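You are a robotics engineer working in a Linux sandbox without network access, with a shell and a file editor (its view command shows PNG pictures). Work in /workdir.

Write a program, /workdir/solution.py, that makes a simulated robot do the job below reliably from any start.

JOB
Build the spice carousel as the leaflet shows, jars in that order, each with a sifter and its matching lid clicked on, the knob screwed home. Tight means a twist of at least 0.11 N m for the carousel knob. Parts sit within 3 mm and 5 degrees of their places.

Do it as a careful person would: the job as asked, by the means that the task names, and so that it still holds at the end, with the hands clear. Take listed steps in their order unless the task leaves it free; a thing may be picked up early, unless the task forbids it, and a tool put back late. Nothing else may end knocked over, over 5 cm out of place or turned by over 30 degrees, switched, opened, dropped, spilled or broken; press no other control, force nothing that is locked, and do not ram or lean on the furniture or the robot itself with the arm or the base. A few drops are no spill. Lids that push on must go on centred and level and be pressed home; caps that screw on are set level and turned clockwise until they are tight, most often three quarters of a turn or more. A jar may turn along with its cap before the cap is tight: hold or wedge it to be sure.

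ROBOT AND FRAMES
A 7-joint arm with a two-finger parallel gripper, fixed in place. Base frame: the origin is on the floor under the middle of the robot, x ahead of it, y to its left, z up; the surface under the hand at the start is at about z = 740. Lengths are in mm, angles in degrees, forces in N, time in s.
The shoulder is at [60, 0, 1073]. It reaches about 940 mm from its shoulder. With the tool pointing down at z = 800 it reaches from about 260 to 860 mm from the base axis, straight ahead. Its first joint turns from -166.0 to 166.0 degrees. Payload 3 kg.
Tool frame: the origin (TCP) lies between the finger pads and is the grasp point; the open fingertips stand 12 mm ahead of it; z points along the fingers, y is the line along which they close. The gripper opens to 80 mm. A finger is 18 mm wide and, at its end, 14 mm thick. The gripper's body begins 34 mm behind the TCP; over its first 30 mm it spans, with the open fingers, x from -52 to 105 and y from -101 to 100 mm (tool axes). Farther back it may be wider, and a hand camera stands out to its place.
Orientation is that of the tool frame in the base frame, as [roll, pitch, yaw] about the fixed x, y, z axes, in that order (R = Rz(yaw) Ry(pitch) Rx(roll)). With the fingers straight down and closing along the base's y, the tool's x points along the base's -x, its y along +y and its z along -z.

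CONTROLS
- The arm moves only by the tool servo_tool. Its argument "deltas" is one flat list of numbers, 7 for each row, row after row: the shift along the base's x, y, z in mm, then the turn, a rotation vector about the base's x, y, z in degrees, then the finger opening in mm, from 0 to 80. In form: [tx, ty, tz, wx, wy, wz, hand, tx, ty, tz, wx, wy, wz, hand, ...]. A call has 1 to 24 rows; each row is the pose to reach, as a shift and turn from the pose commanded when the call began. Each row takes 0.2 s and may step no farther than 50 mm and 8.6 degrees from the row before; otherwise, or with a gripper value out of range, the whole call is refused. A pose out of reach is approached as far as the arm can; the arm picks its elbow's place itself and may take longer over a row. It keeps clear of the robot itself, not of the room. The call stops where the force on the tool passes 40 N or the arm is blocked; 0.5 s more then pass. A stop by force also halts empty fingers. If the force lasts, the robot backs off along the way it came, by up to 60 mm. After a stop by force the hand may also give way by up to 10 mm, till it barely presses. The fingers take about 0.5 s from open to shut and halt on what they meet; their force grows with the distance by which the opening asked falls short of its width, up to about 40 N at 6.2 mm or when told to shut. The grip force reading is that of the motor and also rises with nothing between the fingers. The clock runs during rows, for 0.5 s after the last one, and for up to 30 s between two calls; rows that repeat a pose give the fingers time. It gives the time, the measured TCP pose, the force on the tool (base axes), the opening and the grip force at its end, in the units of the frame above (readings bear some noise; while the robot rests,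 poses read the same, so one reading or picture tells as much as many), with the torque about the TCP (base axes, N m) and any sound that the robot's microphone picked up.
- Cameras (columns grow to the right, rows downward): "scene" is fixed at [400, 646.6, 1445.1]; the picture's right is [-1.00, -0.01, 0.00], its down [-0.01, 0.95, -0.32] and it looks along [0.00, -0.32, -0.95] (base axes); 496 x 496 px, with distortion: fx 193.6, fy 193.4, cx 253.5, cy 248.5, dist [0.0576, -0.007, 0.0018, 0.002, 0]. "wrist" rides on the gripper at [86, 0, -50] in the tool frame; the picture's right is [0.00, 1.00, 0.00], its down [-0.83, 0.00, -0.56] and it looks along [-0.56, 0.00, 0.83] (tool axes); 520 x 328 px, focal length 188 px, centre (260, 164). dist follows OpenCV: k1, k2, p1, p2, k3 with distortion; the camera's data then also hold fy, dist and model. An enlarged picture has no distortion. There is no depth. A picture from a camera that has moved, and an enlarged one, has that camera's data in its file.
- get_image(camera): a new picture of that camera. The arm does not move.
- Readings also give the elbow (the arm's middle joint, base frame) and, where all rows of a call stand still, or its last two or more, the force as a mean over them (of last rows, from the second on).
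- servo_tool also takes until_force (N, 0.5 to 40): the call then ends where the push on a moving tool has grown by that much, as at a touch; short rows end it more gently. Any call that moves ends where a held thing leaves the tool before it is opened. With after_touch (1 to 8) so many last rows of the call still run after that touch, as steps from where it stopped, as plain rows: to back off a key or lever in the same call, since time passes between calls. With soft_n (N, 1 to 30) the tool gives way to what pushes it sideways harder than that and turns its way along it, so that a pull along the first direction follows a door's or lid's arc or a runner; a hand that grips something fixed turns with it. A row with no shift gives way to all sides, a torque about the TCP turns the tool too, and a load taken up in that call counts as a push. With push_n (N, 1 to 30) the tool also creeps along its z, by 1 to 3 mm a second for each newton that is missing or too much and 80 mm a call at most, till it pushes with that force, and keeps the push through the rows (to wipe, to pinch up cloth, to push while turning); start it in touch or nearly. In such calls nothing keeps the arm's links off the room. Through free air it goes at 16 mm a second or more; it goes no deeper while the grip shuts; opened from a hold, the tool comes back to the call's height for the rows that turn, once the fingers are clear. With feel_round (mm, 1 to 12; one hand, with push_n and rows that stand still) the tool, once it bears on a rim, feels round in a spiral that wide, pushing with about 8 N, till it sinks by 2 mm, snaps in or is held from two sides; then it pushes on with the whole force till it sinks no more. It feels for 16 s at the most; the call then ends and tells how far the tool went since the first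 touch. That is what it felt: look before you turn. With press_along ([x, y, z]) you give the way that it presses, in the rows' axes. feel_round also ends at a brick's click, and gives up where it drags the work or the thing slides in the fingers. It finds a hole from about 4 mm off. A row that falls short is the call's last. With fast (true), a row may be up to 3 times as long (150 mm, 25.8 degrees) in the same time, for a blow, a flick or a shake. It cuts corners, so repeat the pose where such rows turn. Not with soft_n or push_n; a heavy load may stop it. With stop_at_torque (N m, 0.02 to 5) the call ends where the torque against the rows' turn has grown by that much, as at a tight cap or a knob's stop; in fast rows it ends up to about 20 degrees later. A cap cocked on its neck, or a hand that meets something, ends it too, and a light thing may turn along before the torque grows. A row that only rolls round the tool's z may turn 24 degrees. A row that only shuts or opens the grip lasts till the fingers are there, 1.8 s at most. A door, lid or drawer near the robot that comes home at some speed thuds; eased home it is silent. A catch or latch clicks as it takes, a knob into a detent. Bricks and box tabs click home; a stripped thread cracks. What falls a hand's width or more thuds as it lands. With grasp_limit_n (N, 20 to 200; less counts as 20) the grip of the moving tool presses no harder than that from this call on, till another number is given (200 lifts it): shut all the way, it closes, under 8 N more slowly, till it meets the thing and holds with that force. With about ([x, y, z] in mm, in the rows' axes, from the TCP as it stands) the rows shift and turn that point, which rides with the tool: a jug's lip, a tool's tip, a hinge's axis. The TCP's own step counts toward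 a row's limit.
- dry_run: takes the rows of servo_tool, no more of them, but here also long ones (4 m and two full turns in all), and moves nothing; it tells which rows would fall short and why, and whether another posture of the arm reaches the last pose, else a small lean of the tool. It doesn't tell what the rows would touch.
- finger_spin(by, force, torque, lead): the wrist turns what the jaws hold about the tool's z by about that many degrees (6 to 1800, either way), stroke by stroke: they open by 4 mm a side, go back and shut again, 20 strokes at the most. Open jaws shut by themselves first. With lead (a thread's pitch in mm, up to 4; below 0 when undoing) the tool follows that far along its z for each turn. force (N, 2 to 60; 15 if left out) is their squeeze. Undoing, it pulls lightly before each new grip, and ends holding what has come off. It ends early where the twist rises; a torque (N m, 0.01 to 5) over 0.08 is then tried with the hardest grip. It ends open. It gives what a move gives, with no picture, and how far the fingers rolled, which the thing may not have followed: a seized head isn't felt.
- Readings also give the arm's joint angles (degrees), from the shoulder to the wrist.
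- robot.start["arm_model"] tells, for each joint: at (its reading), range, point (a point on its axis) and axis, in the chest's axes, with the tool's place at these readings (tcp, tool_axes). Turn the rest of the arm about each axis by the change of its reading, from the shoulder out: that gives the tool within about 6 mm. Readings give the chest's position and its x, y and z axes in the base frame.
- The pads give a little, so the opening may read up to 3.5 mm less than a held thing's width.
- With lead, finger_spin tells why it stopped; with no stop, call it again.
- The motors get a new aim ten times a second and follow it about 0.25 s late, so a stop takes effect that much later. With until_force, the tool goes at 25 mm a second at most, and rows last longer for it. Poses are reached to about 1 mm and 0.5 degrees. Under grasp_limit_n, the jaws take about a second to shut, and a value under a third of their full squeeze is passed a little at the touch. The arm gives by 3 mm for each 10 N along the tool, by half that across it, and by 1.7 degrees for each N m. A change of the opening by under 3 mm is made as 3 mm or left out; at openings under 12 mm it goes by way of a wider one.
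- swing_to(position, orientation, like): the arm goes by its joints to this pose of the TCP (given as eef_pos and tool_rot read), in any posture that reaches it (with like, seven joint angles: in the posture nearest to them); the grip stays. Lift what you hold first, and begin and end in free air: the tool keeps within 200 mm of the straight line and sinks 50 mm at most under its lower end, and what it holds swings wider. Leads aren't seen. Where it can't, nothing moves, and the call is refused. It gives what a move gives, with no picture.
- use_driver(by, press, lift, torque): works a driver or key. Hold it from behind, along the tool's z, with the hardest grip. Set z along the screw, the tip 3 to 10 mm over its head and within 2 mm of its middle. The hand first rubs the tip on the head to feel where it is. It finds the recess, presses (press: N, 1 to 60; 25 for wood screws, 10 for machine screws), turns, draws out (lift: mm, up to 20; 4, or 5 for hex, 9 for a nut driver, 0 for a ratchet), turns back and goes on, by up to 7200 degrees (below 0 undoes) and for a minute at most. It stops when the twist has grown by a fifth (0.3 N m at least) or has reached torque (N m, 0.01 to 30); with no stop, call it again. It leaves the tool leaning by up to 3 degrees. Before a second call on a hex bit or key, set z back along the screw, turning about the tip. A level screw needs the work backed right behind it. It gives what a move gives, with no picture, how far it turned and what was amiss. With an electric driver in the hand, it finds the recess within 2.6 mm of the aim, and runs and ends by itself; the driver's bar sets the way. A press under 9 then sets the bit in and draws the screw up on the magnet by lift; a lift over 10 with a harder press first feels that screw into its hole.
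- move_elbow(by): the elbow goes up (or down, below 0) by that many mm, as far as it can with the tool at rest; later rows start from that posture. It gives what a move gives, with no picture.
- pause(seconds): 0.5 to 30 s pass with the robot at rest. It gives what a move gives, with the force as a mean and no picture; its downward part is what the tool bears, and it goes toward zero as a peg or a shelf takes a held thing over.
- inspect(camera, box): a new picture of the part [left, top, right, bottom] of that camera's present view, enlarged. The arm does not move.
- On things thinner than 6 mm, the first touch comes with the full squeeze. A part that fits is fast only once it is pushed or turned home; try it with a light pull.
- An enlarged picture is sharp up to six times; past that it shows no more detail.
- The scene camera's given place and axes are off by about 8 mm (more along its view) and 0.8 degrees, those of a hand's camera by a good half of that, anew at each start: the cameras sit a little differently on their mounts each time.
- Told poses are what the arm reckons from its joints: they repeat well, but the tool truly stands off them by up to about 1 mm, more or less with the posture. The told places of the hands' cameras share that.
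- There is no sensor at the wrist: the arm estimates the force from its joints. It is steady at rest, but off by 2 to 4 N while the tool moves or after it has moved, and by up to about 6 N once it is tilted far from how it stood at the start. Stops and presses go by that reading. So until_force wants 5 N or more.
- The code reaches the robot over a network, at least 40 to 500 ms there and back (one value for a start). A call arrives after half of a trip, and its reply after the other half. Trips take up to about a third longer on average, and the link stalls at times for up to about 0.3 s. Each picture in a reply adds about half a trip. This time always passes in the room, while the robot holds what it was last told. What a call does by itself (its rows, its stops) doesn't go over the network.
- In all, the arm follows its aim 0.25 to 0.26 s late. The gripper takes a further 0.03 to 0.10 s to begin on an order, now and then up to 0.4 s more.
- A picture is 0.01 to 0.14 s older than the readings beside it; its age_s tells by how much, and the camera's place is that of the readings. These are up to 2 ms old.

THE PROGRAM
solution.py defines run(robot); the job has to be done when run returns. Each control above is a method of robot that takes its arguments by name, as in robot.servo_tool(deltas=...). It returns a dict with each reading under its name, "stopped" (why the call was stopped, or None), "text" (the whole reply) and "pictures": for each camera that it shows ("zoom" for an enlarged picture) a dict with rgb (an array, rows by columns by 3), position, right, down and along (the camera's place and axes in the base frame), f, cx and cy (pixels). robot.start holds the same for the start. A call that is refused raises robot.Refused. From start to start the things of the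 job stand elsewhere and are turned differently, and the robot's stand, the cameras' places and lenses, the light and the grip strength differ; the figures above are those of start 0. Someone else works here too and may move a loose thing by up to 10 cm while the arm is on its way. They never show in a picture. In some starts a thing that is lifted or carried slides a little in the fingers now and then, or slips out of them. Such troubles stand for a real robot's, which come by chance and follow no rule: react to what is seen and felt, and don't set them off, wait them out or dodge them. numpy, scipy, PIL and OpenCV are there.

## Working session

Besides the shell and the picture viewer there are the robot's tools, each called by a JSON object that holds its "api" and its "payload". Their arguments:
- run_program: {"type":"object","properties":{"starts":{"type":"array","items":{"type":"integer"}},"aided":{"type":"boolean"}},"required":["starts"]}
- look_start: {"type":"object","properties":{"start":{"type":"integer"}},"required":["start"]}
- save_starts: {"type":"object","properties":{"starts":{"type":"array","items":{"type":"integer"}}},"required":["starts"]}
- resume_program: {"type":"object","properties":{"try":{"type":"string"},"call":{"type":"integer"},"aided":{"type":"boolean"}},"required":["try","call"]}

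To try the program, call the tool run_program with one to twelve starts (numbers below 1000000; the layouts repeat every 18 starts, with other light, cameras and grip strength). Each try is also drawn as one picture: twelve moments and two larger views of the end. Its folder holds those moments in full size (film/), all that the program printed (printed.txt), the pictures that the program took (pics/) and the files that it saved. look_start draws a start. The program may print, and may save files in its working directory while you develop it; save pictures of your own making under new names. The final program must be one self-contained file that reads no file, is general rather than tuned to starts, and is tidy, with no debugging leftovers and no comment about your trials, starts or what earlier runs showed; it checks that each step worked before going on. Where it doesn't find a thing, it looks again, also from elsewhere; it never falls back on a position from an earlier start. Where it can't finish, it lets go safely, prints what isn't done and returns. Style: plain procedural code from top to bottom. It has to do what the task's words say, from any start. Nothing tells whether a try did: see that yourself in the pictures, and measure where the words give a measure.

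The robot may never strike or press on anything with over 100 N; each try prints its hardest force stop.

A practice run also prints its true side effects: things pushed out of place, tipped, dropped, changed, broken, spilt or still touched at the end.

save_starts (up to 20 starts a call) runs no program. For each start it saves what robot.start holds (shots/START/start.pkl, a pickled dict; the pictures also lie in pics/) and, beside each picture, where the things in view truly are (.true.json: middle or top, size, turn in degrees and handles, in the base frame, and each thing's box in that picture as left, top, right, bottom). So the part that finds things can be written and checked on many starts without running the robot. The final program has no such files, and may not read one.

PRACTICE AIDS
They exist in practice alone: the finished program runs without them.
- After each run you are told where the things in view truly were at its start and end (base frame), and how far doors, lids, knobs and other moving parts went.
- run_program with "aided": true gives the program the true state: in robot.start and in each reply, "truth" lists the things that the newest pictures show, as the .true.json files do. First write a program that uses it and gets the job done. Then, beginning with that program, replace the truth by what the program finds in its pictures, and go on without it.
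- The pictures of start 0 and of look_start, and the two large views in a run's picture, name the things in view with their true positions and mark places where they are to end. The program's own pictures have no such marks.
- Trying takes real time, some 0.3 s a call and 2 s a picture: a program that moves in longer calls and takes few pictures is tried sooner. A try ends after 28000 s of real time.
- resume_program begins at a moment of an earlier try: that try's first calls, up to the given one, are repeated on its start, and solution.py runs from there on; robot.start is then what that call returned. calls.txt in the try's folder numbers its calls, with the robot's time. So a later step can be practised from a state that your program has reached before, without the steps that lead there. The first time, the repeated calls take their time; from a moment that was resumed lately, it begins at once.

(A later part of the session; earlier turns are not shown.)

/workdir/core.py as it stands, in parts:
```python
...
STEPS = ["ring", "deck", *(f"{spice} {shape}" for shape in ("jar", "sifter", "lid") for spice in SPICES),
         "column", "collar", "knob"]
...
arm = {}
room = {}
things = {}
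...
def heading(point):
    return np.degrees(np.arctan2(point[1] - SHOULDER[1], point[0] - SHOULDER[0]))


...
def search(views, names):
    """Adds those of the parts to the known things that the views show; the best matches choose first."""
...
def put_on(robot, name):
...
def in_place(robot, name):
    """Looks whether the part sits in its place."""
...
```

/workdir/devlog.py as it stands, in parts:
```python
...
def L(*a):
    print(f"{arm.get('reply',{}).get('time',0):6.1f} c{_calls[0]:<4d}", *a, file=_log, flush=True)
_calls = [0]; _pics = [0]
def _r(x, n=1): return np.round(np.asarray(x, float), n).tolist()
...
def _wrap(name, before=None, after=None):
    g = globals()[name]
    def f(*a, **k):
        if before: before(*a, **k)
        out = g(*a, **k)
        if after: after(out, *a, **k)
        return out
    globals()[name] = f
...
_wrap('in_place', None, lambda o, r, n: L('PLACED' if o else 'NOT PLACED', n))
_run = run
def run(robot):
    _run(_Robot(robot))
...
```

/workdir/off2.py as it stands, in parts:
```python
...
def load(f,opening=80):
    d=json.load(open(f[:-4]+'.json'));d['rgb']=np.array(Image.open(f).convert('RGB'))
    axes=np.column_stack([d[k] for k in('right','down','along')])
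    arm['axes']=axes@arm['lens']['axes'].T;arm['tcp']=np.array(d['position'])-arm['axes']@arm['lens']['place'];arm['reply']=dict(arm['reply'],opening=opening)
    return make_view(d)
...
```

```bash
cd /workdir && for s in 36 39 50; do echo == $s; grep -n -B7 -A4 TROUBLE runs/040_start$s/log.txt | cut -c1-220 | head -70; done
```

```text
== 36
21-  99.4 c57      down left 0.4 foot 167.6 F [-0.9, 0.9, -1.0] open 51.1
22- 103.9 c58      down left -0.2 foot 75.6 F [-0.4, 0.8, -0.9] open 51.1
23- 108.5 c62      see ring 5 score 0.80 d [-0.25, 0.19, 0.0]
24- 108.5 c62   PLACED ring
25- 108.5 c62   pick deck [391.0, 590.0, 740.0] r676 ('turn -45 lean 38', [0.0, 0.0, 36.0])
26- 112.0 c65      see deck 20 score 0.88 d [0.03, -0.27, -0.01]
27- 114.0 c67      see deck 6 score 0.83 d [-0.43, 0.44, -0.01]
28: 123.0 c71   TROUBLE <run_path>.Trouble: the move ended early (out of reach) ['mount', 'put_on', 'line_up', 'travel', 'follow'] [598.2, 377.3, 981.5] 27.7
29- 124.0 c72   set_down deck
30- 131.5 c75      down left 1.1 foot 0.1 F [1.2, 1.5, -0.9] open 27.7
31- 138.5 c79      see base 115 score 0.86 d [0.43, 0.54, 0.0]
32- 138.5 c79   pick deck [391.0, 590.0, 740.0] r676 ('turn 68 lean 38', [0.0, 0.0, 36.0])
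--
75- 272.8 c172     see jar 5 score 0.66 d [0.62, 0.16, 0.0]
76- 272.8 c172  PLACED turmeric jar
77- 272.8 c172  pick garlic jar [805.0, 217.0, 740.0] r776 ('turn 172 lean 25', [0.0, 0.0, 58.0])
78- 276.2 c174     elbow [-7.3, 41.1, 28.8, 88.9, -37.9, 33.0, -148.8] -> [-2.3, 39.3, 22.3, 89.8, -30.9, 30.9, -152.6] [-0.9, 0.2, 0.5]
79- 278.4 c176     see jar 20 score 0.52 d [0.1, 0.6, 0.0]
80- 279.9 c178     see jar 6 score 0.49 d [-0.01, -0.1, 0.0]
81- 286.8 c182     ! [804.6, 217.3, 937.1] F [0.0, 0.3, -1.2] open 0.0 ['stopped in row 4: the held thing left the tool; the commanded pose is now the measured one']
82: 286.8 c182  TROUBLE <run_path>.Trouble: the move ended early (stopped in row 4: the held thing left the tool; the commanded pose is now the measured one) ['mount', 'put_on', 'line_up', 'travel', 'follow'] [804.6, 217
83- 291.7 c186     see deck 115 score 0.62 d [-0.58, -0.42, 0.44]
84- 291.7 c186  pick garlic jar [805.0, 218.0, 740.0] r776 ('turn 112 lean 25', [0.0, 0.0, 58.0])
85- 297.0 c189     see jar 20 score 0.05 d [4.4, -19.94, 0.0]
86- 301.2 c193  search 2 {'garlic jar': None}
--
95- 368.7 c223  search 12 {'garlic jar': None}
96- 381.1 c227     elbow [-26.6, 25.2, -43.7, 98.7, -18.0, 68.5, -74.1] -> [-33.8, 22.9, -34.9, 98.2, -22.3, 69.7, -71.4] [0.8, -0.2, 0.3]
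97- 394.1 c232     elbow [84.1, 27.3, 46.6, 95.0, -51.5, 84.8, -55.7] -> [92.1, 24.0, 36.1, 95.6, -46.8, 81.7, -57.8] [-0.1, -0.5, 0.5]
98- 395.2 c233  search 14 {'garlic jar': None}
99- 409.7 c237     elbow [-37.8, 27.2, -48.8, 98.4, -14.6, 68.4, -76.0] -> [-42.1, 25.3, -43.3, 98.3, -17.9, 69.0, -73.9] [0.3, 0.1, -1.0]
100- 424.1 c242     elbow [97.2, 28.0, 49.2, 95.1, -52.4, 85.5, -55.1] -> [102.6, 25.4, 41.9, 95.5, -48.9, 83.1, -56.6] [0.0, -0.1, 0.0]
101- 425.1 c243  search 16 {'garlic jar': None}
102: 425.1 c243  TROUBLE <run_path>.Trouble: not found: garlic jar ['mount', 'put_on', 'fetch', 'pick', 'find_again', 'find'] [-329.6, 496.4, 1049.6] 79.6
103- 435.0 c248     see deck 115 score 0.61 d [-0.07, -0.14, 0.14]
104- 435.0 c248  pick garlic jar [805.0, 218.0, 740.0] r776 ('turn 112 lean 25', [0.0, 0.0, 58.0])
105- 440.1 c251     see jar 20 score 0.05 d [2.31, -20.19, 0.0]
106- 444.4 c255  search 2 {'garlic jar': None}
--
115- 512.2 c285  search 12 {'garlic jar': None}
116- 524.4 c289     elbow [-21.8, 27.7, -50.1, 98.5, -13.6, 68.1, -77.0] -> [-26.4, 25.5, -44.1, 98.3, -17.2, 68.9, -74.7] [0.5, 0.2, -0.2]
117- 537.2 c294     elbow [90.2, 24.4, 38.4, 95.7, -47.4, 81.9, -57.2] -> [102.4, 21.4, 23.2, 96.3, -41.7, 78.4, -60.1] [0.4, 0.1, 0.0]
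118- 538.4 c295  search 14 {'garlic jar': None}
119- 552.8 c299     elbow [-30.0, 32.3, -59.2, 98.9, -7.1, 67.1, -80.6] -> [-42.3, 25.2, -43.0, 98.3, -18.0, 68.9, -73.7] [-0.5, -0.5, 0.1]
120- 567.5 c304     elbow [95.9, 28.5, 50.9, 95.2, -53.0, 86.0, -54.9] -> [100.9, 25.9, 43.9, 95.5, -49.6, 83.7, -56.4] [0.3, 0.2, 0.2]
121- 568.5 c305  search 16 {'garlic jar': None}
122: 568.5 c305  TROUBLE <run_path>.Trouble: not found: garlic jar ['mount', 'put_on', 'fetch', 'pick', 'find_again', 'find'] [-329.3, 495.7, 1050.6] 79.6
123- 578.5 c310     see deck 115 score 0.63 d [-0.38, 0.11, 0.01]
124- 578.5 c310  pick garlic jar [805.0, 218.0, 740.0] r776 ('turn 112 lean 25', [0.0, 0.0, 58.0])
125- 583.6 c313     see jar 20 score 0.07 d [10.38, -19.32, 0.0]
126- 588.3 c317  search 2 {'garlic jar': None}
--
135- 655.9 c347  search 12 {'garlic jar': None}
136- 668.3 c351     elbow [-26.2, 25.7, -44.2, 98.3, -17.5, 68.9, -74.3] -> [-32.7, 23.5, -36.2, 98.0, -21.6, 69.9, -71.8] [0.6, 0.4, -0.1]
137- 681.9 c356     elbow [84.5, 26.9, 46.0, 95.3, -51.0, 84.4, -55.6] -> [92.4, 23.8, 35.6, 95.7, -46.4, 81.5, -57.8] [0.3, 0.2, 0.2]
138- 683.0 c357  search 14 {'garlic jar': None}
139- 698.3 c361     elbow [-36.4, 27.8, -50.4, 98.7, -13.8, 67.8, -76.8] -> [-41.6, 25.4, -43.7, 98.5, -17.9, 68.6, -74.3] [0.6, -0.1, -0.5]
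140- 712.8 c366     elbow [97.2, 28.2, 49.2, 94.9, -52.2, 85.5, -55.4] -> [102.5, 25.5, 41.8, 95.3, -48.7, 83.1, -57.0] [0.5, 0.4, 0.1]
141- 713.8 c367  search 16 {'garlic jar': None}
142: 713.8 c367  TROUBLE <run_path>.Trouble: not found: garlic jar ['mount', 'put_on', 'fetch', 'pick', 'find_again', 'find'] [-329.4, 497.2, 1049.1] 79.6
143- 724.0 c372     see deck 115 score 0.61 d [0.26, 0.03, 0.02]
144- 724.0 c372  pick garlic jar [805.0, 218.0, 740.0] r776 ('turn 112 lean 25', [0.0, 0.0, 58.0])
145- 729.1 c375     see jar 20 score 0.06 d [2.56, -20.08, 0.0]
146- 733.4 c379  search 2 {'garlic jar': None}
--
155- 801.0 c409  search 12 {'garlic jar': None}
156- 813.2 c413     elbow [-19.4, 29.6, -53.4, 98.2, -11.4, 68.1, -78.3] -> [-42.4, 21.8, -24.9, 97.0, -26.0, 72.2, -68.9] [-0.1, 0.0, 0.2]
157- 826.4 c418     elbow [79.8, 29.3, 52.6, 95.1, -54.2, 86.6, -54.3] -> [97.1, 22.3, 29.7, 96.2, -44.1, 79.8, -59.0] [0.1, 0.0, -0.1]
158- 827.8 c419  search 14 {'garlic jar': None}
159- 842.1 c423     elbow [-33.3, 29.7, -54.7, 98.8, -10.5, 67.4, -78.9] -> [-51.6, 22.6, -31.9, 97.8, -23.1, 70.5, -70.8] [-0.2, -0.4, 0.3]
== 39
81- 327.7 c178     down left 0.5 foot 36.2 F [-1.3, -0.1, 1.4] open 43.2
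82- 332.6 c182     see jar 5 score 0.52 d [0.52, 1.36, 0.0]
83- 332.6 c182  PLACED pepper jar
84- 332.6 c182  pick sage sifter [744.0, 153.0, 740.0] r701 ('turn -60 lean 25', [0.0, 0.0, 21.7])
85- 336.8 c185     see sifter 20 score 0.97 d [-1.02, 1.78, 0.0]
86- 338.7 c187     see sifter 6 score 0.90 d [0.29, 0.33, 0.0]
87- 346.9 c192     held sifter score 0.32 d [-3.51, 0.73, 4.14] tilt [-3.4, 5.4]
88: 346.9 c192  TROUBLE <run_path>.Trouble: it sits badly in the fingers ['mount', 'put_on', 'line_up', 'measure_load'] [653.0, 82.3, 968.8] 35.3
89- 348.6 c193  set_down sage sifter
90- 355.4 c196     down left 1.0 foot -0.0 F [-1.8, -0.5, 3.8] open 35.3
91- 364.2 c200     see deck 115 score 0.39 d [-0.05, 1.37, -0.61]
92- 364.2 c200  pick sage sifter [743.0, 155.0, 740.0] r701 ('turn 45 lean 25', [0.0, 0.0, 21.7])
--
98- 387.4 c215     down left 1.3 foot 107.3 F [-1.8, 0.7, 3.8] open 35.6
99- 391.8 c219     see sifter 5 score 0.86 d [0.46, -0.28, 0.0]
100- 391.8 c219  PLACED sage sifter
101- 391.8 c219  pick paprika sifter [774.0, -31.0, 740.0] r715 ('turn 45 lean 25', [0.0, 0.0, 21.7])
102- 396.4 c222     see sifter 20 score 0.97 d [-0.55, 1.0, 0.0]
103- 398.3 c224     see sifter 6 score 0.91 d [-0.24, 0.25, 0.0]
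104- 407.1 c229     held sifter score 0.35 d [4.38, 0.2, -4.65] tilt [-0.6, -10.2]
105: 407.1 c229  TROUBLE <run_path>.Trouble: it sits badly in the fingers ['mount', 'put_on', 'line_up', 'measure_load'] [644.6, 208.0, 967.7] 35.6
106- 408.9 c230  set_down paprika sifter
107- 417.3 c233     down left 1.0 foot 0.0 F [0.5, -0.6, 2.9] open 35.6
108- 424.6 c237     see deck 115 score 0.39 d [-0.02, 0.25, -0.6]
109- 424.6 c237  pick paprika sifter [773.0, -30.0, 740.0] r714 ('turn 128 lean 25', [0.0, 0.0, 21.7])
== 50
115- 426.9 c246     down left 0.9 foot 106.9 F [1.5, 0.2, 1.8] open 35.6
116- 432.2 c250     see sifter 5 score 0.64 d [2.32, -0.3, 0.0]
117- 432.2 c250  PLACED turmeric sifter
118- 432.2 c250  pick garlic sifter [471.0, -364.0, 740.0] r549 ('turn 180 lean 25', [0.0, 0.0, 21.7])
119- 437.2 c253     see sifter 20 score 0.95 d [-0.17, -0.16, 0.0]
120- 439.2 c255     see sifter 6 score 0.69 d [0.22, -0.23, 0.0]
121- 446.1 c259     ! [471.9, -364.2, 902.1] F [0.5, -1.0, 0.0] open 0.0 ['stopped in row 4: the held thing left the tool; the commanded pose is now the measured one']
122: 446.1 c259  TROUBLE <run_path>.Trouble: the move ended early (stopped in row 4: the held thing left the tool; the commanded pose is now the measured one) ['mount', 'put_on', 'line_up', 'travel', 'follow'] [471.9, -3
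123- 452.5 c263     see deck 115 score 0.43 d [-0.29, -0.66, -1.71]
124- 452.5 c263  pick garlic sifter [472.0, -364.0, 740.0] r550 ('turn 128 lean 25', [0.0, 0.0, 21.7])
125- 458.9 c266     see sifter 20 score 0.95 d [-5.76, 7.03, 0.0]
126- 458.9 c266  pick garlic sifter [466.0, -357.0, 740.0] r541 ('turn 128 lean 25', [0.0, 0.0, 21.7])
--
240- 822.1 c484  pick knob [727.0, 322.0, 740.0] r741 ('turn 180 lean 0', [0.0, 0.0, 22.0])
241- 824.2 c486     elbow [8.0, 44.3, 25.6, 74.0, -19.3, 65.8, -171.0] -> [18.6, 41.9, 10.1, 74.4, -7.5, 64.2, -176.7] [0.1, -0.1, -0.4]
242- 827.1 c488     see knob 20 score 0.80 d [0.03, -1.45, 0.0]
243- 829.0 c490     see knob 6 score 0.65 d [-0.42, -0.28, 0.0]
244- 839.4 c495     held knob score 0.78 d [2.75, 0.59, -1.58] tilt [0.4, -2.3]
245- 841.2 c497     held knob score 0.76 d [-1.3, 0.01, 0.43] tilt [0.6, 2.0]
246- 842.9 c499     held knob score 0.79 d [-1.35, -0.07, 0.55] tilt [0.9, 2.3]
247: 844.6 c500  TROUBLE <run_path>.Trouble: it sits badly in the fingers ['mount', 'put_on', 'line_up', 'measure_load'] [652.2, -25.9, 967.7] 36.4
248- 845.8 c501  set_down knob
249- 854.0 c504     down left 0.6 foot -0.4 F [1.6, -0.5, 0.7] open 36.4
250- 861.9 c508     see deck 115 score 0.27 d [-0.29, 0.9, -0.31]
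251- 861.9 c508  pick knob [726.0, 320.0, 740.0] r739 ('turn 60 lean 0', [0.0, 0.0, 22.0])
```

```bash
cd /workdir && cat runs/040_start36/printed.txt | cut -c1-300 | tail -20; ls runs/040_start36/film | head -20; ls runs/040_start36/pics | wc -l; ls runs/040_start36/pics | grep png | sed -n 40,60p; cat off2.py
```

```text
deck: the move ended early (out of reach)
garlic jar: the move ended early (stopped in row 4: the held thing left the tool; the commanded pose is now the measured one)
garlic jar: not found: garlic jar
garlic jar: not found: garlic jar
garlic jar: not found: garlic jar
garlic jar: not found: garlic jar
Stopped: the garlic jar can't be mounted. Not done: garlic jar, pepper jar, sage sifter, paprika sifter, turmeric sifter, garlic sifter, pepper sifter, sage lid, paprika lid, turmeric lid, garlic lid, pepper lid, column, collar, knob.
00_0s.png
01_42s.png
02_81s.png
03_117s.png
04_147s.png
05_207s.png
06_261s.png
07_368s.png
08_459s.png
09_643s.png
10_759s.png
11_871s.png
248
155_zoom.png
156_zoom.png
165_zoom.png
168_zoom.png
170_zoom.png
183_zoom.png
185_zoom.png
192_zoom.png
193_zoom.png
202_zoom.png
207_zoom.png
209_zoom.png
218_zoom.png
221_zoom.png
223_zoom.png
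225_zoom.png
227_zoom.png
229_zoom.png
232_zoom.png
234_zoom.png
237_zoom.png
import pickle,json,glob,re,time,sys
from PIL import Image
exec(open('/workdir/core.py').read())
class R: pass
def init(k=1):
    r=R();r.start=pickle.load(open(f'/workdir/shots/{k%18}/start.pkl','rb'));begin(r)
def load(f,opening=80):
    d=json.load(open(f[:-4]+'.json'));d['rgb']=np.array(Image.open(f).convert('RGB'))
    axes=np.column_stack([d[k] for k in('right','down','along')])
    arm['axes']=axes@arm['lens']['axes'].T;arm['tcp']=np.array(d['position'])-arm['axes']@arm['lens']['place'];arm['reply']=dict(arm['reply'],opening=opening)
    return make_view(d)
def truth(k):
    T={}
    for f in glob.glob(f'/workdir/shots/{k%18}/pics/*.true.json'):
        d=json.load(open(f));d=d if isinstance(d,list) else d.get('things',d)
        for t in d: T[tuple(t['centre'])]=t['name']
    return T
```

View /workdir/runs/040_start36/film.png

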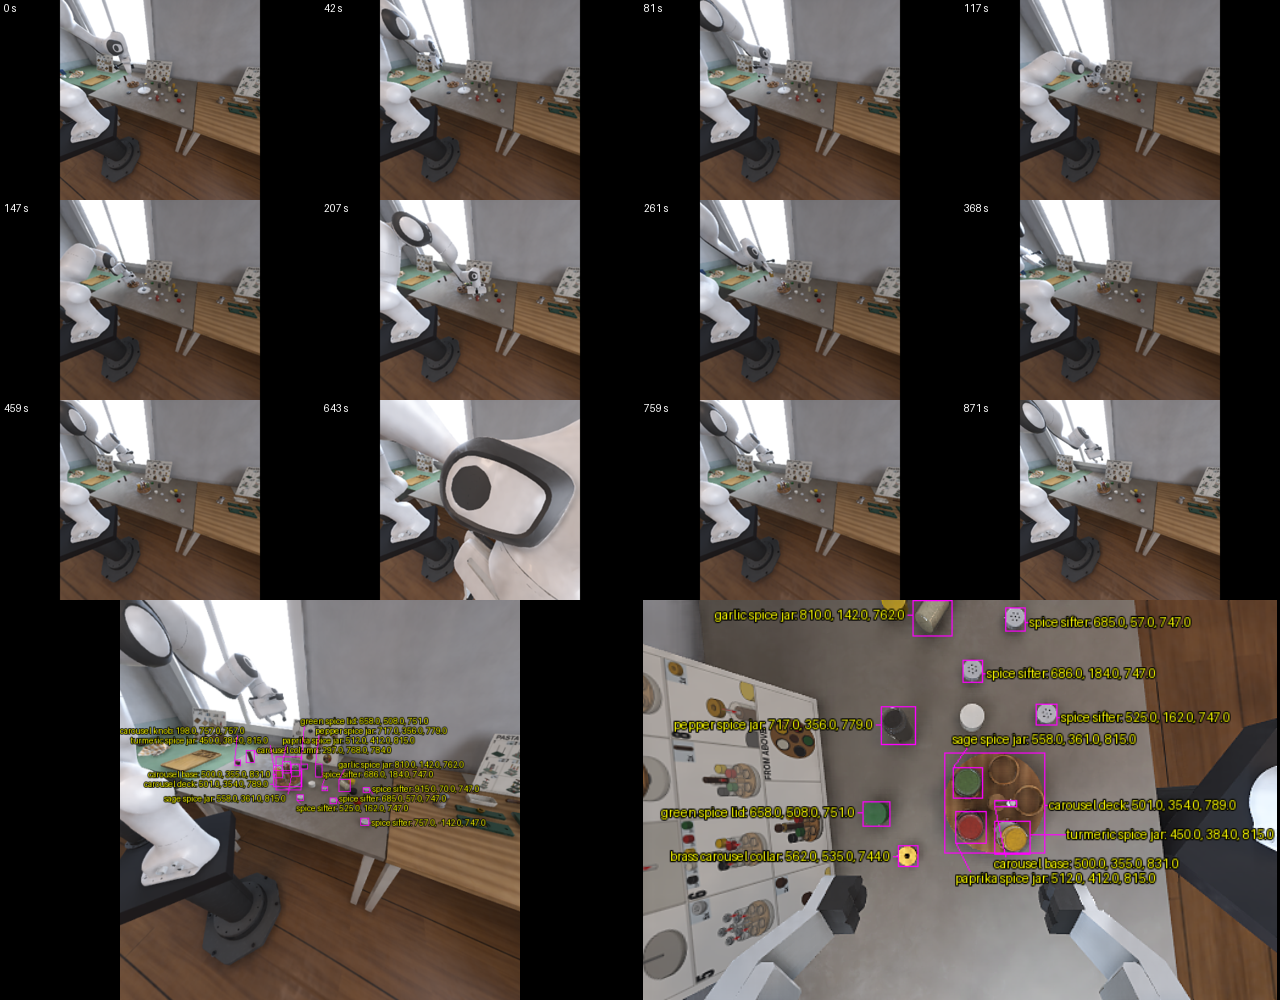

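```bash
cd /workdir && python - <<'E'
s=open('devlog.py').read()
s=s.replace("_run = run\n","""import pickle as _pickle, copy as _copy
_states = {}
def _save(r, n):
    a = dict(arm, reply={k: v for k, v in arm['reply'].items() if k != 'pictures'})
    _states[_calls[0]] = _copy.deepcopy((n, a, room, things))
    _pickle.dump(_states, open('states.pkl', 'wb'))
    L('STATE', n)
_wrap('put_on', _save)
_follow = follow
def follow(robot, *goals):
    try:
        _follow(robot, *goals)
    except Trouble:
        L('   SHORT', [(_r(p), round(y - heading(p)), round(l)) for p, y, l in goals], 'at', _r(arm['tcp']), round(arm['yaw'] - heading(arm['tcp'])), round(arm['lean']), arm['reply']['joint angles'])
        raise
_run = run
""")
open('devlog.py','w').write(s)
E
cat > mkresume.py <<'E'
"""mkresume.py TRY CALL [extra.py]: builds solution.py that restores the state saved at CALL."""
import sys,pickle,base64
t,c=sys.argv[1],int(sys.argv[2])
S=pickle.load(open(f'/workdir/runs/{t}/states.pkl','rb'))
assert c in S, {k:v[0] for k,v in S.items()}
b=base64.b64encode(pickle.dumps(S[c])).decode()
out=open('/workdir/core.py').read()+open('/workdir/devlog.py').read()+f'''
import base64 as _b64
def begin(robot):
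    n, a, r, t = _pickle.loads(_b64.b64decode("{b}"))
    arm.update(a); room.update(r); things.update(t); _calls[0] = {c}
def survey(robot): pass
_mount = mount
def mount(robot, name):
    if name not in room['mounted'] and len(room['mounted']) < _UNTIL: _mount(robot, name)
_UNTIL = 99
'''
if len(sys.argv)>3: out+=open(sys.argv[3]).read()
open('/workdir/solution.py','w').write(out)
print('resume',t,c,S[c][0])
E
cat core.py devlog.py > solution.py
cat >> solution.py <<'E'
_m = mount
def mount(robot, name):
    if STEPS.index(name) < 3:
        try: put_on(robot, name); in_place(robot, name); room['mounted'].append(name)
        except Trouble: raise
E
```

```text
(no output)
```

{"api": "run_program", "payload": {"starts": [40,43,36]}}

```text
start 40: the program ran to its end; ended at 208 s after 114 calls; force stops 0; side effects: none; picture: runs/041_start40/film.png
truly, at the start (base frame, mm): carousel base middle [376.0, 557.0, 831.0], turned -43.0 degrees; glide ring middle [46.0, 738.0, 745.0], turned -141.0 degrees; carousel deck middle [246.0, 739.0, 761.0], turned -43.0 degrees; carousel column middle [492.0, 500.0, 784.0], turned 49.0 degrees; brass carousel collar middle [80.0, 554.0, 744.0], turned 63.0 degrees; sage spice jar middle [755.0, 547.0, 779.0], turned -148.0 degrees; spice sifter middle [173.0, 588.0, 747.0], turned 66.0 degrees; paprika spice jar middle [585.0, 257.0, 779.0], turned -148.0 degrees; spice sifter middle [569.0, 398.0, 747.0], turned -177.0 degrees; turmeric spice jar middle [492.0, 648.0, 779.0], turned -120.0 degrees; spice sifter middle [759.0, 379.0, 747.0], turned -178.0 degrees; garlic spice jar middle [858.0, 351.0, 779.0], turned -128.0 degrees; spice sifter middle [740.0, 219.0, 747.0], turned -179.0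 degrees; pepper spice jar middle [714.0, 434.0, 779.0], turned -151.0 degrees; spice sifter middle [531.0, 585.0, 747.0], turned 114.0 degrees; carousel knob middle [419.0, 722.0, 757.0], turned 175.0 degrees
truly, at the end (base frame, mm): carousel base middle [376.0, 557.0, 831.0], turned -43.0 degrees; carousel deck middle [377.0, 556.0, 789.0], turned -44.0 degrees; carousel column middle [492.0, 500.0, 784.0], turned 49.0 degrees; brass carousel collar middle [80.0, 554.0, 744.0], turned 63.0 degrees; sage spice jar middle [592.0, 515.0, 779.0], turned 143.0 degrees; spice sifter middle [173.0, 588.0, 747.0], turned 66.0 degrees; paprika spice jar middle [585.0, 257.0, 779.0], turned -148.0 degrees; spice sifter middle [569.0, 398.0, 747.0], turned -177.0 degrees; turmeric spice jar middle [492.0, 648.0, 779.0], turned -120.0 degrees; spice sifter middle [759.0, 379.0, 747.0], turned -178.0 degrees; garlic spice jar middle [858.0, 351.0, 779.0], turned -128.0 degrees; spice sifter middle [740.0, 219.0, 747.0], turned -179.0 degrees; pepper spice jar middle [714.0, 434.0, 779.0], turned -151.0 degrees; spice sifter middle [531.0, 585.0, 747.0], turned 114.0 degrees; carousel knob middle [419.0, 722.0, 757.0], turned 175.0 degrees; green spice lid middle [286.0, 453.0, 751.0], turned 16.0 degrees
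Stopped: the move ended early (out of reach). Not done: sage jar, paprika jar, turmeric jar, garlic jar, pepper jar, sage sifter, paprika sifter, turmeric sifter, garlic sifter, pepper sifter, sage lid, paprika lid, turmeric lid, garlic lid, pepper lid, column, collar, knob.

start 43: the program ran to its end; ended at 117 s after 57 calls; force stops 0; side effects: none; picture: runs/041_start43/film.png
truly, at the start (base frame, mm): carousel base middle [737.0, -142.0, 831.0], turned 9.0 degrees; glide ring middle [530.0, 170.0, 745.0], turned -49.0 degrees; carousel deck middle [516.0, 8.0, 761.0], turned 2.0 degrees; carousel column middle [692.0, 42.0, 784.0], turned -144.0 degrees; brass carousel collar middle [811.0, 268.0, 744.0], turned -92.0 degrees; sage spice jar middle [653.0, -473.0, 779.0], turned -130.0 degrees; spice sifter middle [459.0, -269.0, 747.0], turned -149.0 degrees; paprika spice jar middle [788.0, -463.0, 779.0], turned 76.0 degrees; spice sifter middle [775.0, -372.0, 747.0], turned -180.0 degrees; turmeric spice jar middle [370.0, -177.0, 779.0], turned 170.0 degrees; spice sifter middle [554.0, -179.0, 747.0], turned 155.0 degrees; garlic spice jar middle [646.0, -687.0, 779.0], turned -4.0 degrees; spice sifter middle [672.0, -375.0, 747.0], turned 12.0 degrees; pepper spice jar middle [536.0, -511.0, 779.0], turned -50.0 degrees; spice sifter middle [579.0, -315.0, 747.0], turned -48.0 degrees; carousel knob middle [768.0, 14.0, 757.0], turned -61.0 degrees
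truly, at the end (base frame, mm): carousel base middle [737.0, -142.0, 831.0], turned 9.0 degrees; glide ring middle [551.0, 177.0, 745.0], turned -19.0 degrees; carousel deck middle [516.0, 8.0, 761.0], turned 2.0 degrees; carousel column middle [692.0, 42.0, 784.0], turned -144.0 degrees; brass carousel collar middle [811.0, 268.0, 744.0], turned -92.0 degrees; sage spice jar middle [653.0, -473.0, 779.0], turned -130.0 degrees; spice sifter middle [459.0, -269.0, 747.0], turned -149.0 degrees; paprika spice jar middle [788.0, -463.0, 779.0], turned 76.0 degrees; spice sifter middle [775.0, -372.0, 747.0], turned -180.0 degrees; turmeric spice jar middle [370.0, -177.0, 779.0], turned 170.0 degrees; spice sifter middle [554.0, -179.0, 747.0], turned 155.0 degrees; garlic spice jar middle [646.0, -687.0, 779.0], turned -4.0 degrees; spice sifter middle [672.0, -375.0, 747.0], turned 12.0 degrees; pepper spice jar middle [536.0, -511.0, 779.0], turned -50.0 degrees; spice sifter middle [579.0, -315.0, 747.0], turned -48.0 degrees; carousel knob middle [768.0, 14.0, 757.0], turned -61.0 degrees
Stopped: the move ended early (out of reach). Not done: ring, deck, sage jar, paprika jar, turmeric jar, garlic jar, pepper jar, sage sifter, paprika sifter, turmeric sifter, garlic sifter, pepper sifter, sage lid, paprika lid, turmeric lid, garlic lid, pepper lid, column, collar, knob.

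start 36: the program ran to its end; ended at 185 s after 112 calls; force stops 0; side effects: none; picture: runs/041_start36/film.png
truly, at the start (base frame, mm): carousel base middle [500.0, 355.0, 831.0], turned 36.0 degrees; glide ring middle [307.0, 391.0, 745.0], turned -50.0 degrees; carousel deck middle [391.0, 589.0, 761.0], turned -43.0 degrees; carousel column middle [297.0, 768.0, 784.0], turned -13.0 degrees; brass carousel collar middle [562.0, 535.0, 744.0], turned -89.0 degrees; sage spice jar middle [844.0, 376.0, 779.0], turned -81.0 degrees; spice sifter middle [525.0, 162.0, 747.0], turned -35.0 degrees; paprika spice jar middle [595.0, 107.0, 779.0], turned 67.0 degrees; spice sifter middle [686.0, 184.0, 747.0], turned -45.0 degrees; turmeric spice jar middle [896.0, 270.0, 779.0], turned -179.0 degrees; spice sifter middle [685.0, 57.0, 747.0], turned 150.0 degrees; garlic spice jar middle [804.0, 217.0, 779.0], turned 73.0 degrees; spice sifter middle [757.0, -142.0, 747.0], turned -86.0 degrees; pepper spice jar middle [717.0, 356.0, 779.0], turned 141.0 degrees; spice sifter middle [915.0, 70.0, 747.0], turned -150.0 degrees; carousel knob middle [198.0, 757.0, 757.0], turned 74.0 degrees
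truly, at the end (base frame, mm): carousel base middle [500.0, 355.0, 831.0], turned 36.0 degrees; carousel deck middle [501.0, 354.0, 789.0], turned -45.0 degrees; carousel column middle [297.0, 768.0, 784.0], turned -13.0 degrees; brass carousel collar middle [562.0, 535.0, 744.0], turned -89.0 degrees; sage spice jar middle [461.0, 525.0, 779.0], turned 156.0 degrees; spice sifter middle [525.0, 162.0, 747.0], turned -35.0 degrees; paprika spice jar middle [595.0, 107.0, 779.0], turned 67.0 degrees; spice sifter middle [686.0, 184.0, 747.0], turned -45.0 degrees; turmeric spice jar middle [896.0, 270.0, 779.0], turned -179.0 degrees; spice sifter middle [685.0, 57.0, 747.0], turned 150.0 degrees; garlic spice jar middle [804.0, 217.0, 779.0], turned 73.0 degrees; spice sifter middle [757.0, -142.0, 747.0], turned -86.0 degrees; pepper spice jar middle [717.0, 356.0, 779.0], turned 141.0 degrees; spice sifter middle [915.0, 70.0, 747.0], turned -150.0 degrees; carousel knob middle [198.0, 757.0, 757.0], turned 74.0 degrees; green spice lid middle [658.0, 508.0, 751.0], turned 180.0 degrees
Stopped: it sits badly in the fingers. Not done: sage jar, paprika jar, turmeric jar, garlic jar, pepper jar, sage sifter, paprika sifter, turmeric sifter, garlic sifter, pepper sifter, sage lid, paprika lid, turmeric lid, garlic lid, pepper lid, column, collar, knob.
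```

```bash
cd /workdir && for s in 40 43; do echo == $s; grep -B3 -A1 SHORT runs/041_start$s/log.txt | cut -c1-400; done; tail -22 runs/041_start36/log.txt | cut -c1-300; python - <<'E'
import pickle
s=pickle.load(open('/workdir/shots/1/start.pkl','rb'))
print(s['arm_model']['range'])
E
```

```text
== 40
 177.3 c99      elbow [19.9, 34.5, 26.9, 99.1, -35.4, 28.0, -149.3] -> [29.5, 32.2, 15.9, 100.2, -24.3, 25.3, -155.9] [0.0, -0.3, -0.1]
 179.8 c101     see jar 20 score 0.62 d [0.47, -0.73, 0.0]
 181.5 c103     see jar 6 score 0.63 d [0.08, 0.13, 0.0]
 195.2 c108     SHORT [([591.4, 514.2, 997.9], 173, 25), ([519.9, 445.0, 997.9], 173, 25), ([398.8, 543.0, 1003.9], 21, 25), ([442.2, 612.5, 1003.9], 21, 25)] at [430.9, 594.5, 1003.6] 21 25 [59.8, 62.9, 3.1, 27.2, -10.7, 113.9, -19.1]
 195.2 c108  TROUBLE <run_path>.Trouble: the move ended early (out of reach) ['run', 'mount', 'put_on', 'line_up', 'travel', 'follow', 'follow'] [430.9, 594.5, 1003.6] 43.9
== 43
  70.8 c42   pick ring [530.0, 170.0, 740.0] r500 ('turn -8 lean 38', [0.0, 0.0, 17.0])
  92.7 c45      see ring 20 score 0.90 d [-0.33, -1.05, 0.0]
  94.5 c47      see ring 6 score 0.65 d [-0.84, 0.27, 0.0]
 104.0 c51      SHORT [([528.8, 169.3, 957.0], -7, 38), ([528.8, 169.3, 957.0], -7, 38), ([692.2, -99.9, 963.0], 49, 38), ([773.5, -112.7, 963.0], 49, 38)] at [753.8, -109.9, 962.8] 49 38 [5.2, 69.9, -23.5, 25.9, -6.1, 112.5, -50.0]
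 104.0 c51   TROUBLE <run_path>.Trouble: the move ended early (out of reach) ['run', 'mount', 'put_on', 'line_up', 'travel', 'follow', 'follow'] [753.8, -109.9, 962.8] 50.4
 123.7 c74      elbow [55.3, 22.3, 28.9, 96.2, -43.9, 79.6, -59.1] -> [55.2, 22.3, 28.9, 96.2, -43.9, 79.5, -59.1] [0.4, -0.1, 0.0]
 124.5 c75   search 2 {'deck': [430.0, 548.0]}
 124.5 c75   pick deck [430.0, 548.0, 740.0] r661 ('turn 98 lean 38', [0.0, 0.0, 36.0])
 128.1 c78      see deck 20 score 0.88 d [-0.31, 0.25, 0.01]
 130.2 c80      see deck 6 score 0.82 d [0.17, 0.34, 0.02]
 138.2 c85      held deck score 0.77 d [0.13, -1.09, -0.24] tilt [-0.1, 0.0]
 138.2 c86      see rod 7 score 0.59 d [-0.11, 0.1, 0.0]
 142.3 c89      over turn 113 lean 38.1 F [-3.3, 0.1, -1.7] open 27.7
 145.0 c90      down left 0.2 foot 167.6 F [1.3, 2.7, -2.2] open 27.7
 150.4 c91      down left 0.0 foot 56.9 F [1.6, 3.0, -2.0] open 27.7
 155.2 c95      see deck 5 score 0.82 d [0.25, 0.05, 0.13]
 155.2 c95   PLACED deck
 155.2 c95   STATE sage jar
 155.2 c95   pick sage jar [845.0, 375.0, 740.0] r870 ('turn 172 lean 25', [0.0, 0.0, 58.0])
 158.7 c97      elbow [13.1, 63.2, 27.0, 48.3, -34.3, 49.3, -159.6] -> [16.6, 61.6, 19.2, 49.1, -26.0, 47.5, -162.0] [-0.2, 0.5, -0.2]
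 160.9 c99      see jar 20 score 0.40 d [-0.53, 1.48, 0.0]
 162.9 c101     see jar 6 score 0.38 d [0.23, 0.25, 0.0]
 173.5 c106     held jar score 0.27 d [4.08, -0.05, -9.12] tilt [0.2, -0.4]
 173.5 c106  TROUBLE <run_path>.Trouble: it sits badly in the fingers ['run', 'mount', 'put_on', 'line_up', 'measure_load'] [571.5, 408.1, 1004.5] 43.6
 175.0 c107  set_down sage jar
 181.5 c110     down left 0.9 foot -0.1 F [0.3, 2.3, -1.3] open 43.6
 184.8 c112  END 2 {'base': [500.8, 355.0]}
[[-164.0, 164.0], [-99.0, 99.0], [-164.0, 164.0], [6.0, 174.0], [-164.0, 164.0], [-33.0, 179.0], [-209.0, 119.0]]
```

```bash
cd /workdir && cat mont.py; ls runs/041_start36/pics | grep png | tail -4; ls runs/040_start39/pics | grep png | tr '\n' ' ' | cut -c1-1500; python - <<'E'
import re,glob,collections,numpy as np
S=collections.defaultdict(list)
for f in glob.glob('/workdir/runs/04[01]_start*/log.txt'):
    for l in open(f):
        m=re.search(r'see (\w+) (\d+) score ([\d.-]+)',l)
        if m: S[m[1]+' '+m[2]].append(float(m[3]))
        m=re.search(r'held (\w+) score ([\d.-]+)',l)
        if m: S[m[1]+' held'].append(float(m[2]))
for k in sorted(S): print(k,len(S[k]),sorted(S[k])[:6],'med',np.median(S[k]))
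E
```

```text
import sys,cv2,numpy as np
def mont(ims,cols,scale=1.0):
    ims=[cv2.resize(i,None,fx=scale,fy=scale,interpolation=cv2.INTER_CUBIC if scale>1 else cv2.INTER_AREA) for i in ims]
    h=max(i.shape[0] for i in ims);w=max(i.shape[1] for i in ims)
    rows=(len(ims)+cols-1)//cols
    M=np.zeros((rows*h,cols*w,3),np.uint8)
    for k,i in enumerate(ims):
        M[k//cols*h:k//cols*h+i.shape[0],k%cols*w:k%cols*w+i.shape[1]]=i
    return M
if __name__=='__main__':
    out,cols,scale=sys.argv[1],int(sys.argv[2]),float(sys.argv[3])
    cv2.imwrite(out,mont([cv2.imread(f) for f in sys.argv[4:]],cols,scale))
114_zoom.png
119_zoom.png
121_zoom.png
127_zoom.png
000_scene.png 000_wrist.png 002_zoom.png 004_zoom.png 007_zoom.png 009_zoom.png 012_zoom.png 014_zoom.png 016_zoom.png 020_zoom.png 024_zoom.png 026_zoom.png 030_zoom.png 033_zoom.png 035_zoom.png 038_zoom.png 040_zoom.png 043_zoom.png 047_wrist.png 053_zoom.png 056_zoom.png 064_zoom.png 065_zoom.png 077_zoom.png 082_zoom.png 084_zoom.png 092_zoom.png 093_zoom.png 104_zoom.png 107_zoom.png 110_zoom.png 116_zoom.png 117_zoom.png 126_zoom.png 129_zoom.png 131_zoom.png 137_zoom.png 138_zoom.png 147_zoom.png 151_zoom.png 153_zoom.png 160_zoom.png 161_zoom.png 170_zoom.png 173_zoom.png 175_zoom.png 182_zoom.png 183_zoom.png 192_zoom.png 195_zoom.png 197_zoom.png 204_zoom.png 205_zoom.png 214_zoom.png 217_zoom.png 219_zoom.png 225_zoom.png 233_zoom.png 237_zoom.png 239_zoom.png 244_zoom.png 245_zoom.png 254_zoom.png 257_zoom.png 259_zoom.png 264_zoom.png 273_zoom.png 276_zoom.png 279_zoom.png 284_zoom.png 285_zoom.png 294_zoom.png 298_zoom.png 300_zoom.png 305_zoom.png 306_zoom.png 315_zoom.png 318_zoom.png 320_zoom.png 326_zoom.png 327_zoom.png 335_zoom.png 338_zoom.png 340_zoom.png 352_zoom.png 354_zoom.png 360_zoom.png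 361_zoom.png 369_zoom.png 373_zoom.png 375_zoom.png 380_zoom.png 382_zoom.png 384_zoom.png 387_zoom.png 389_zoom.png 394_zoom.png 395_zoom.png 406_zoom.png 409_zoom.png 411_zoom.png 416_zoom.png 417_zoom.png 428_zoom.png 431_zoom.png 433_zoom.png 438_zoom.png 439_zoom.png 450_zoom.png 453_zoom.png 455_zoom.png 460_zoom.png 461_zoom.png 472_zoom.png 475_zoom.png 47
base 115 7 [0.37, 0.38, 0.38, 0.38, 0.41, 0.86] med 0.38
collar 20 2 [0.76, 0.77] med 0.765
collar 5 2 [0.65, 0.72] med 0.685
collar 6 2 [0.6, 0.8] med 0.7
collar held 2 [0.71, 0.79] med 0.75
column 20 2 [0.7, 0.78] med 0.74
column 5 2 [0.58, 0.66] med 0.62
column 6 2 [0.71, 0.73] med 0.72
column held 2 [0.71, 0.76] med 0.735
deck 115 19 [0.27, 0.39, 0.39, 0.43, 0.61, 0.61] med 0.83
deck 20 35 [0.18, 0.85, 0.85, 0.85, 0.85, 0.85] med 0.86
deck 22 45 [0.73, 0.74, 0.75, 0.75, 0.75, 0.76] med 0.84
deck 5 8 [0.82, 0.82, 0.82, 0.82, 0.85, 0.86] med 0.835
deck 6 34 [0.15, 0.69, 0.7, 0.7, 0.7, 0.7] med 0.725
deck held 8 [0.63, 0.74, 0.75, 0.76, 0.77, 0.82] med 0.765
jar 20 33 [0.05, 0.05, 0.06, 0.07, 0.4, 0.42] med 0.57
jar 5 13 [0.52, 0.52, 0.58, 0.6, 0.6, 0.63] med 0.63
jar 6 29 [0.38, 0.4, 0.44, 0.45, 0.48, 0.48] med 0.56
jar 7 10 [0.49, 0.54, 0.57, 0.67, 0.67, 0.7] med 0.685
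jar held 14 [0.27, 0.45, 0.47, 0.5, 0.53, 0.53] med 0.55
knob 20 4 [0.79, 0.8, 0.85, 0.88] med 0.825
knob 5 2 [0.75, 0.84] med 0.7949999999999999
knob 6 4 [0.59, 0.65, 0.76, 0.78] med 0.7050000000000001
knob held 6 [0.76, 0.78, 0.79, 0.89, 0.92, 0.94] med 0.8400000000000001
lid 20 13 [0.03, 0.63, 0.8, 0.81, 0.82, 0.82] med 0.87
lid 5 10 [0.79, 0.82, 0.83, 0.86, 0.87, 0.87] med 0.87
lid 6 12 [0.01, 0.61, 0.77, 0.8, 0.8, 0.82] med 0.83
lid held 10 [0.71, 0.82, 0.86, 0.86, 0.86, 0.89] med 0.875
pocket 7 13 [0.54, 0.56, 0.57, 0.57, 0.58, 0.58] med 0.6
ring 20 11 [0.73, 0.76, 0.79, 0.83, 0.85, 0.87] med 0.87
ring 5 8 [0.73, 0.79, 0.8, 0.8, 0.81, 0.83] med 0.805
ring 6 10 [0.57, 0.62, 0.65, 0.65, 0.68, 0.68] med 0.68
ring held 8 [0.82, 0.83, 0.84, 0.85, 0.88, 0.89] med 0.865
rod 7 22 [0.55, 0.56, 0.56, 0.57, 0.59, 0.6] med 0.71
sifter 20 15 [0.92, 0.93, 0.93, 0.93, 0.93, 0.95] med 0.95
sifter 5 10 [0.64, 0.81, 0.85, 0.86, 0.87, 0.88] med 0.875
sifter 6 14 [0.42, 0.65, 0.66, 0.69, 0.73, 0.81] med 0.845
sifter 7 10 [0.73, 0.95, 0.97, 0.97, 0.98, 0.98] med 0.98
sifter held 15 [0.32, 0.35, 0.39, 0.54, 0.55, 0.58] med 0.69
```

```bash
cd /workdir && python mont.py v/a.png 3 0.8 runs/041_start36/pics/{119,121,127}_zoom.png runs/040_start39/pics/{225,264,244}_zoom.png
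```

```text
(no output)
```

View /workdir/v/a.png

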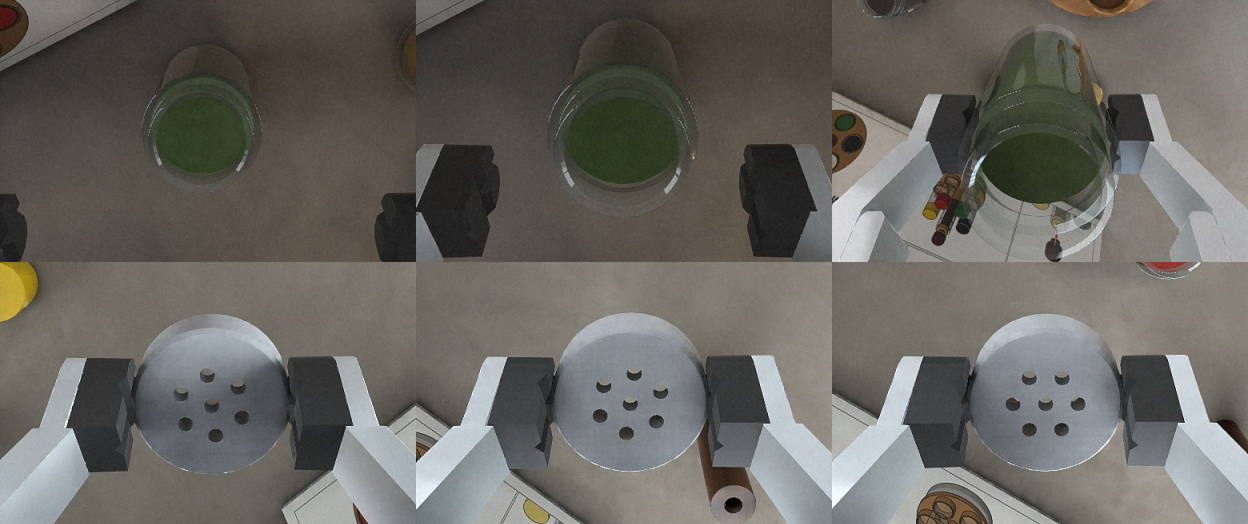

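```bash
cd /workdir && cat runs/040_start39/pics/225_zoom.json | tr -d ' \n'; echo; sed -n 190,193p runs/040_start39/calls.txt; grep -c inspect runs/040_start39/calls.txt; ls runs/040_start39/pics/*zoom.png | wc -l; grep -h -A0 "held" runs/040_start{39,50,36}/log.txt | cut -c8-120
```

```text
{"position":[610.5,119.8,1051.6],"right":[0.662,0.7495,0.0061],"down":[0.7395,-0.6544,0.1579],"along":[0.1223,-0.1,-0.9874],"f":531.4,"cx":278.0,"cy":-61.5,"age_s":0.071}
190 344.1 s servo_tool
191 346.9 s servo_tool
192 347.1 s inspect
193 348.6 s servo_tool
131
131
c51      held ring score 0.82 d [-0.11, 0.17, 0.57] tilt [0.2, -0.0]

c74      held deck score 0.75 d [0.04, 0.04, 0.06] tilt [0.1, 0.0]

c94      held jar score 0.59 d [0.18, 0.46, 0.35] tilt [0.3, 0.0]

c113     held jar score 0.61 d [-0.59, -0.17, 0.45] tilt [0.6, 0.1]

c133     held jar score 0.63 d [-0.54, -0.5, 0.91] tilt [0.7, -0.8]

c153     held jar score 0.58 d [0.23, -0.15, 0.24] tilt [0.7, -0.5]

c173     held jar score 0.53 d [-0.62, 0.79, 0.57] tilt [-0.1, -0.4]

c192     held sifter score 0.32 d [-3.51, 0.73, 4.14] tilt [-3.4, 5.4]

c210     held sifter score 0.70 d [0.39, 0.64, -0.39] tilt [0.6, 0.3]

c229     held sifter score 0.35 d [4.38, 0.2, -4.65] tilt [-0.6, -10.2]

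c247     held sifter score 0.68 d [0.71, 0.18, -0.81] tilt [-1.1, 0.4]

c267     held sifter score 0.69 d [0.43, 0.76, -1.15] tilt [-1.0, 1.1]

c286     held sifter score 0.72 d [0.34, 0.69, -1.23] tilt [-1.0, 0.2]

c318     held sifter score 0.58 d [0.17, 0.7, -0.99] tilt [0.6, 1.2]

c351     held lid score 0.89 d [0.59, 0.26, -0.03] tilt [0.2, -0.9]

c372     held lid score 0.89 d [-0.12, 0.18, 0.32] tilt [0.1, -0.3]

c393     held lid score 0.93 d [-0.53, 0.24, 0.08] tilt [-0.2, 0.2]

c414     held lid score 0.93 d [-0.42, 0.39, -0.0] tilt [-0.3, 0.9]

c435     held lid score 0.86 d [-0.21, 0.72, 0.05] tilt [-0.3, -0.3]

c456     held column score 0.71 d [-0.32, -0.19, 0.92] tilt [0.3, 0.1]

c476     held collar score 0.79 d [0.38, 0.54, 0.07] tilt [0.7, 0.4]

c497     held knob score 0.89 d [-0.44, -0.22, 0.14] tilt [0.2, 1.6]

c57      held ring score 0.85 d [0.33, 0.35, -1.39] tilt [0.2, -0.5]

c77      held deck score 0.74 d [-0.36, 0.22, 0.74] tilt [0.0, 0.1]

c98      held jar score 0.47 d [0.59, -0.84, -0.17] tilt [0.7, -0.2]

c118     held jar score 0.56 d [-0.07, 0.39, -0.02] tilt [0.3, -0.8]

c137     held jar score 0.54 d [0.99, 0.64, -0.55] tilt [0.4, -0.4]

c157     held jar score 0.45 d [1.62, -0.27, -0.33] tilt [0.6, -0.4]

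c177     held jar score 0.50 d [1.71, 0.15, -0.2] tilt [-0.0, -0.5]

c196     held sifter score 0.74 d [0.4, 0.18, -1.84] tilt [1.9, 2.3]
c198     held sifter score 0.70 d [-0.11, -0.13, 0.27] tilt [1.1, 0.3]

c218     held sifter score 0.77 d [-0.87, 0.02, -1.04] tilt [-0.4, -0.0]

c237     held sifter score 0.39 d [4.83, 0.39, -6.02] tilt [-2.0, -11.8]
c239     held sifter score 0.54 d [-0.26, 0.63, 2.68] tilt [0.5, -6.0]
c241     held sifter score 0.55 d [-0.09, -0.13, -0.37] tilt [0.5, 0.4]

c259     ! [471.9, -364.2, 902.1] F [0.5, -1.0, 0.0] open 0.0 ['stopped in row 4: the held thing left the tool; t
c259  TROUBLE <run_path>.Trouble: the move ended early (stopped in row 4: the held thing left the tool; the comma

c277     held sifter score 0.76 d [2.05, 0.1, -0.8] tilt [-0.2, -0.2]

c296     held sifter score 0.77 d [0.95, -0.04, -0.53] tilt [0.8, 0.9]

c316     held lid score 0.86 d [-0.43, 0.32, -0.68] tilt [0.2, -0.9]

c338     held lid score 0.86 d [0.48, 1.41, -0.4] tilt [-1.3, -1.1]

c374     held lid score 0.94 d [0.14, 0.98, -0.57] tilt [-0.1, -0.6]

c397     held lid score 0.71 d [1.23, 0.66, 0.02] tilt [-0.6, -0.3]

c419     held lid score 0.82 d [-0.11, -0.03, 0.1] tilt [0.3, -1.0]

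c440     held column score 0.76 d [-0.15, 0.52, -0.81] tilt [0.3, -0.4]

c460     held collar score 0.71 d [0.4, 0.83, -1.39] tilt [-0.6, 0.9]

c495     held knob score 0.78 d [2.75, 0.59, -1.58] tilt [0.4, -2.3]
c497     held knob score 0.76 d [-1.3, 0.01, 0.43] tilt [0.6, 2.0]
c499     held knob score 0.79 d [-1.35, -0.07, 0.55] tilt [0.9, 2.3]

c518     held knob score 0.94 d [-0.21, 0.03, -1.5] tilt [0.0, 2.9]
c520     held knob score 0.92 d [-0.23, 0.31, 0.89] tilt [0.0, -0.1]

c52      held ring score 0.84 d [0.37, -0.6, -1.11] tilt [0.1, -1.0]

c89      held deck score 0.63 d [-1.13, -0.7, -0.29] tilt [0.0, -0.5]

c110     held jar score 0.53 d [0.11, -0.12, -0.29] tilt [-0.0, -0.0]

c129     held jar score 0.60 d [-0.2, 0.08, -0.39] tilt [-0.6, -0.4]

c162     held jar score 0.59 d [0.43, -0.12, -0.68] tilt [-0.1, -0.4]

c182     ! [804.6, 217.3, 937.1] F [0.0, 0.3, -1.2] open 0.0 ['stopped in row 4: the held thing left the tool; th
c182  TROUBLE <run_path>.Trouble: the move ended early (stopped in row 4: the held thing left the tool; the comma
```

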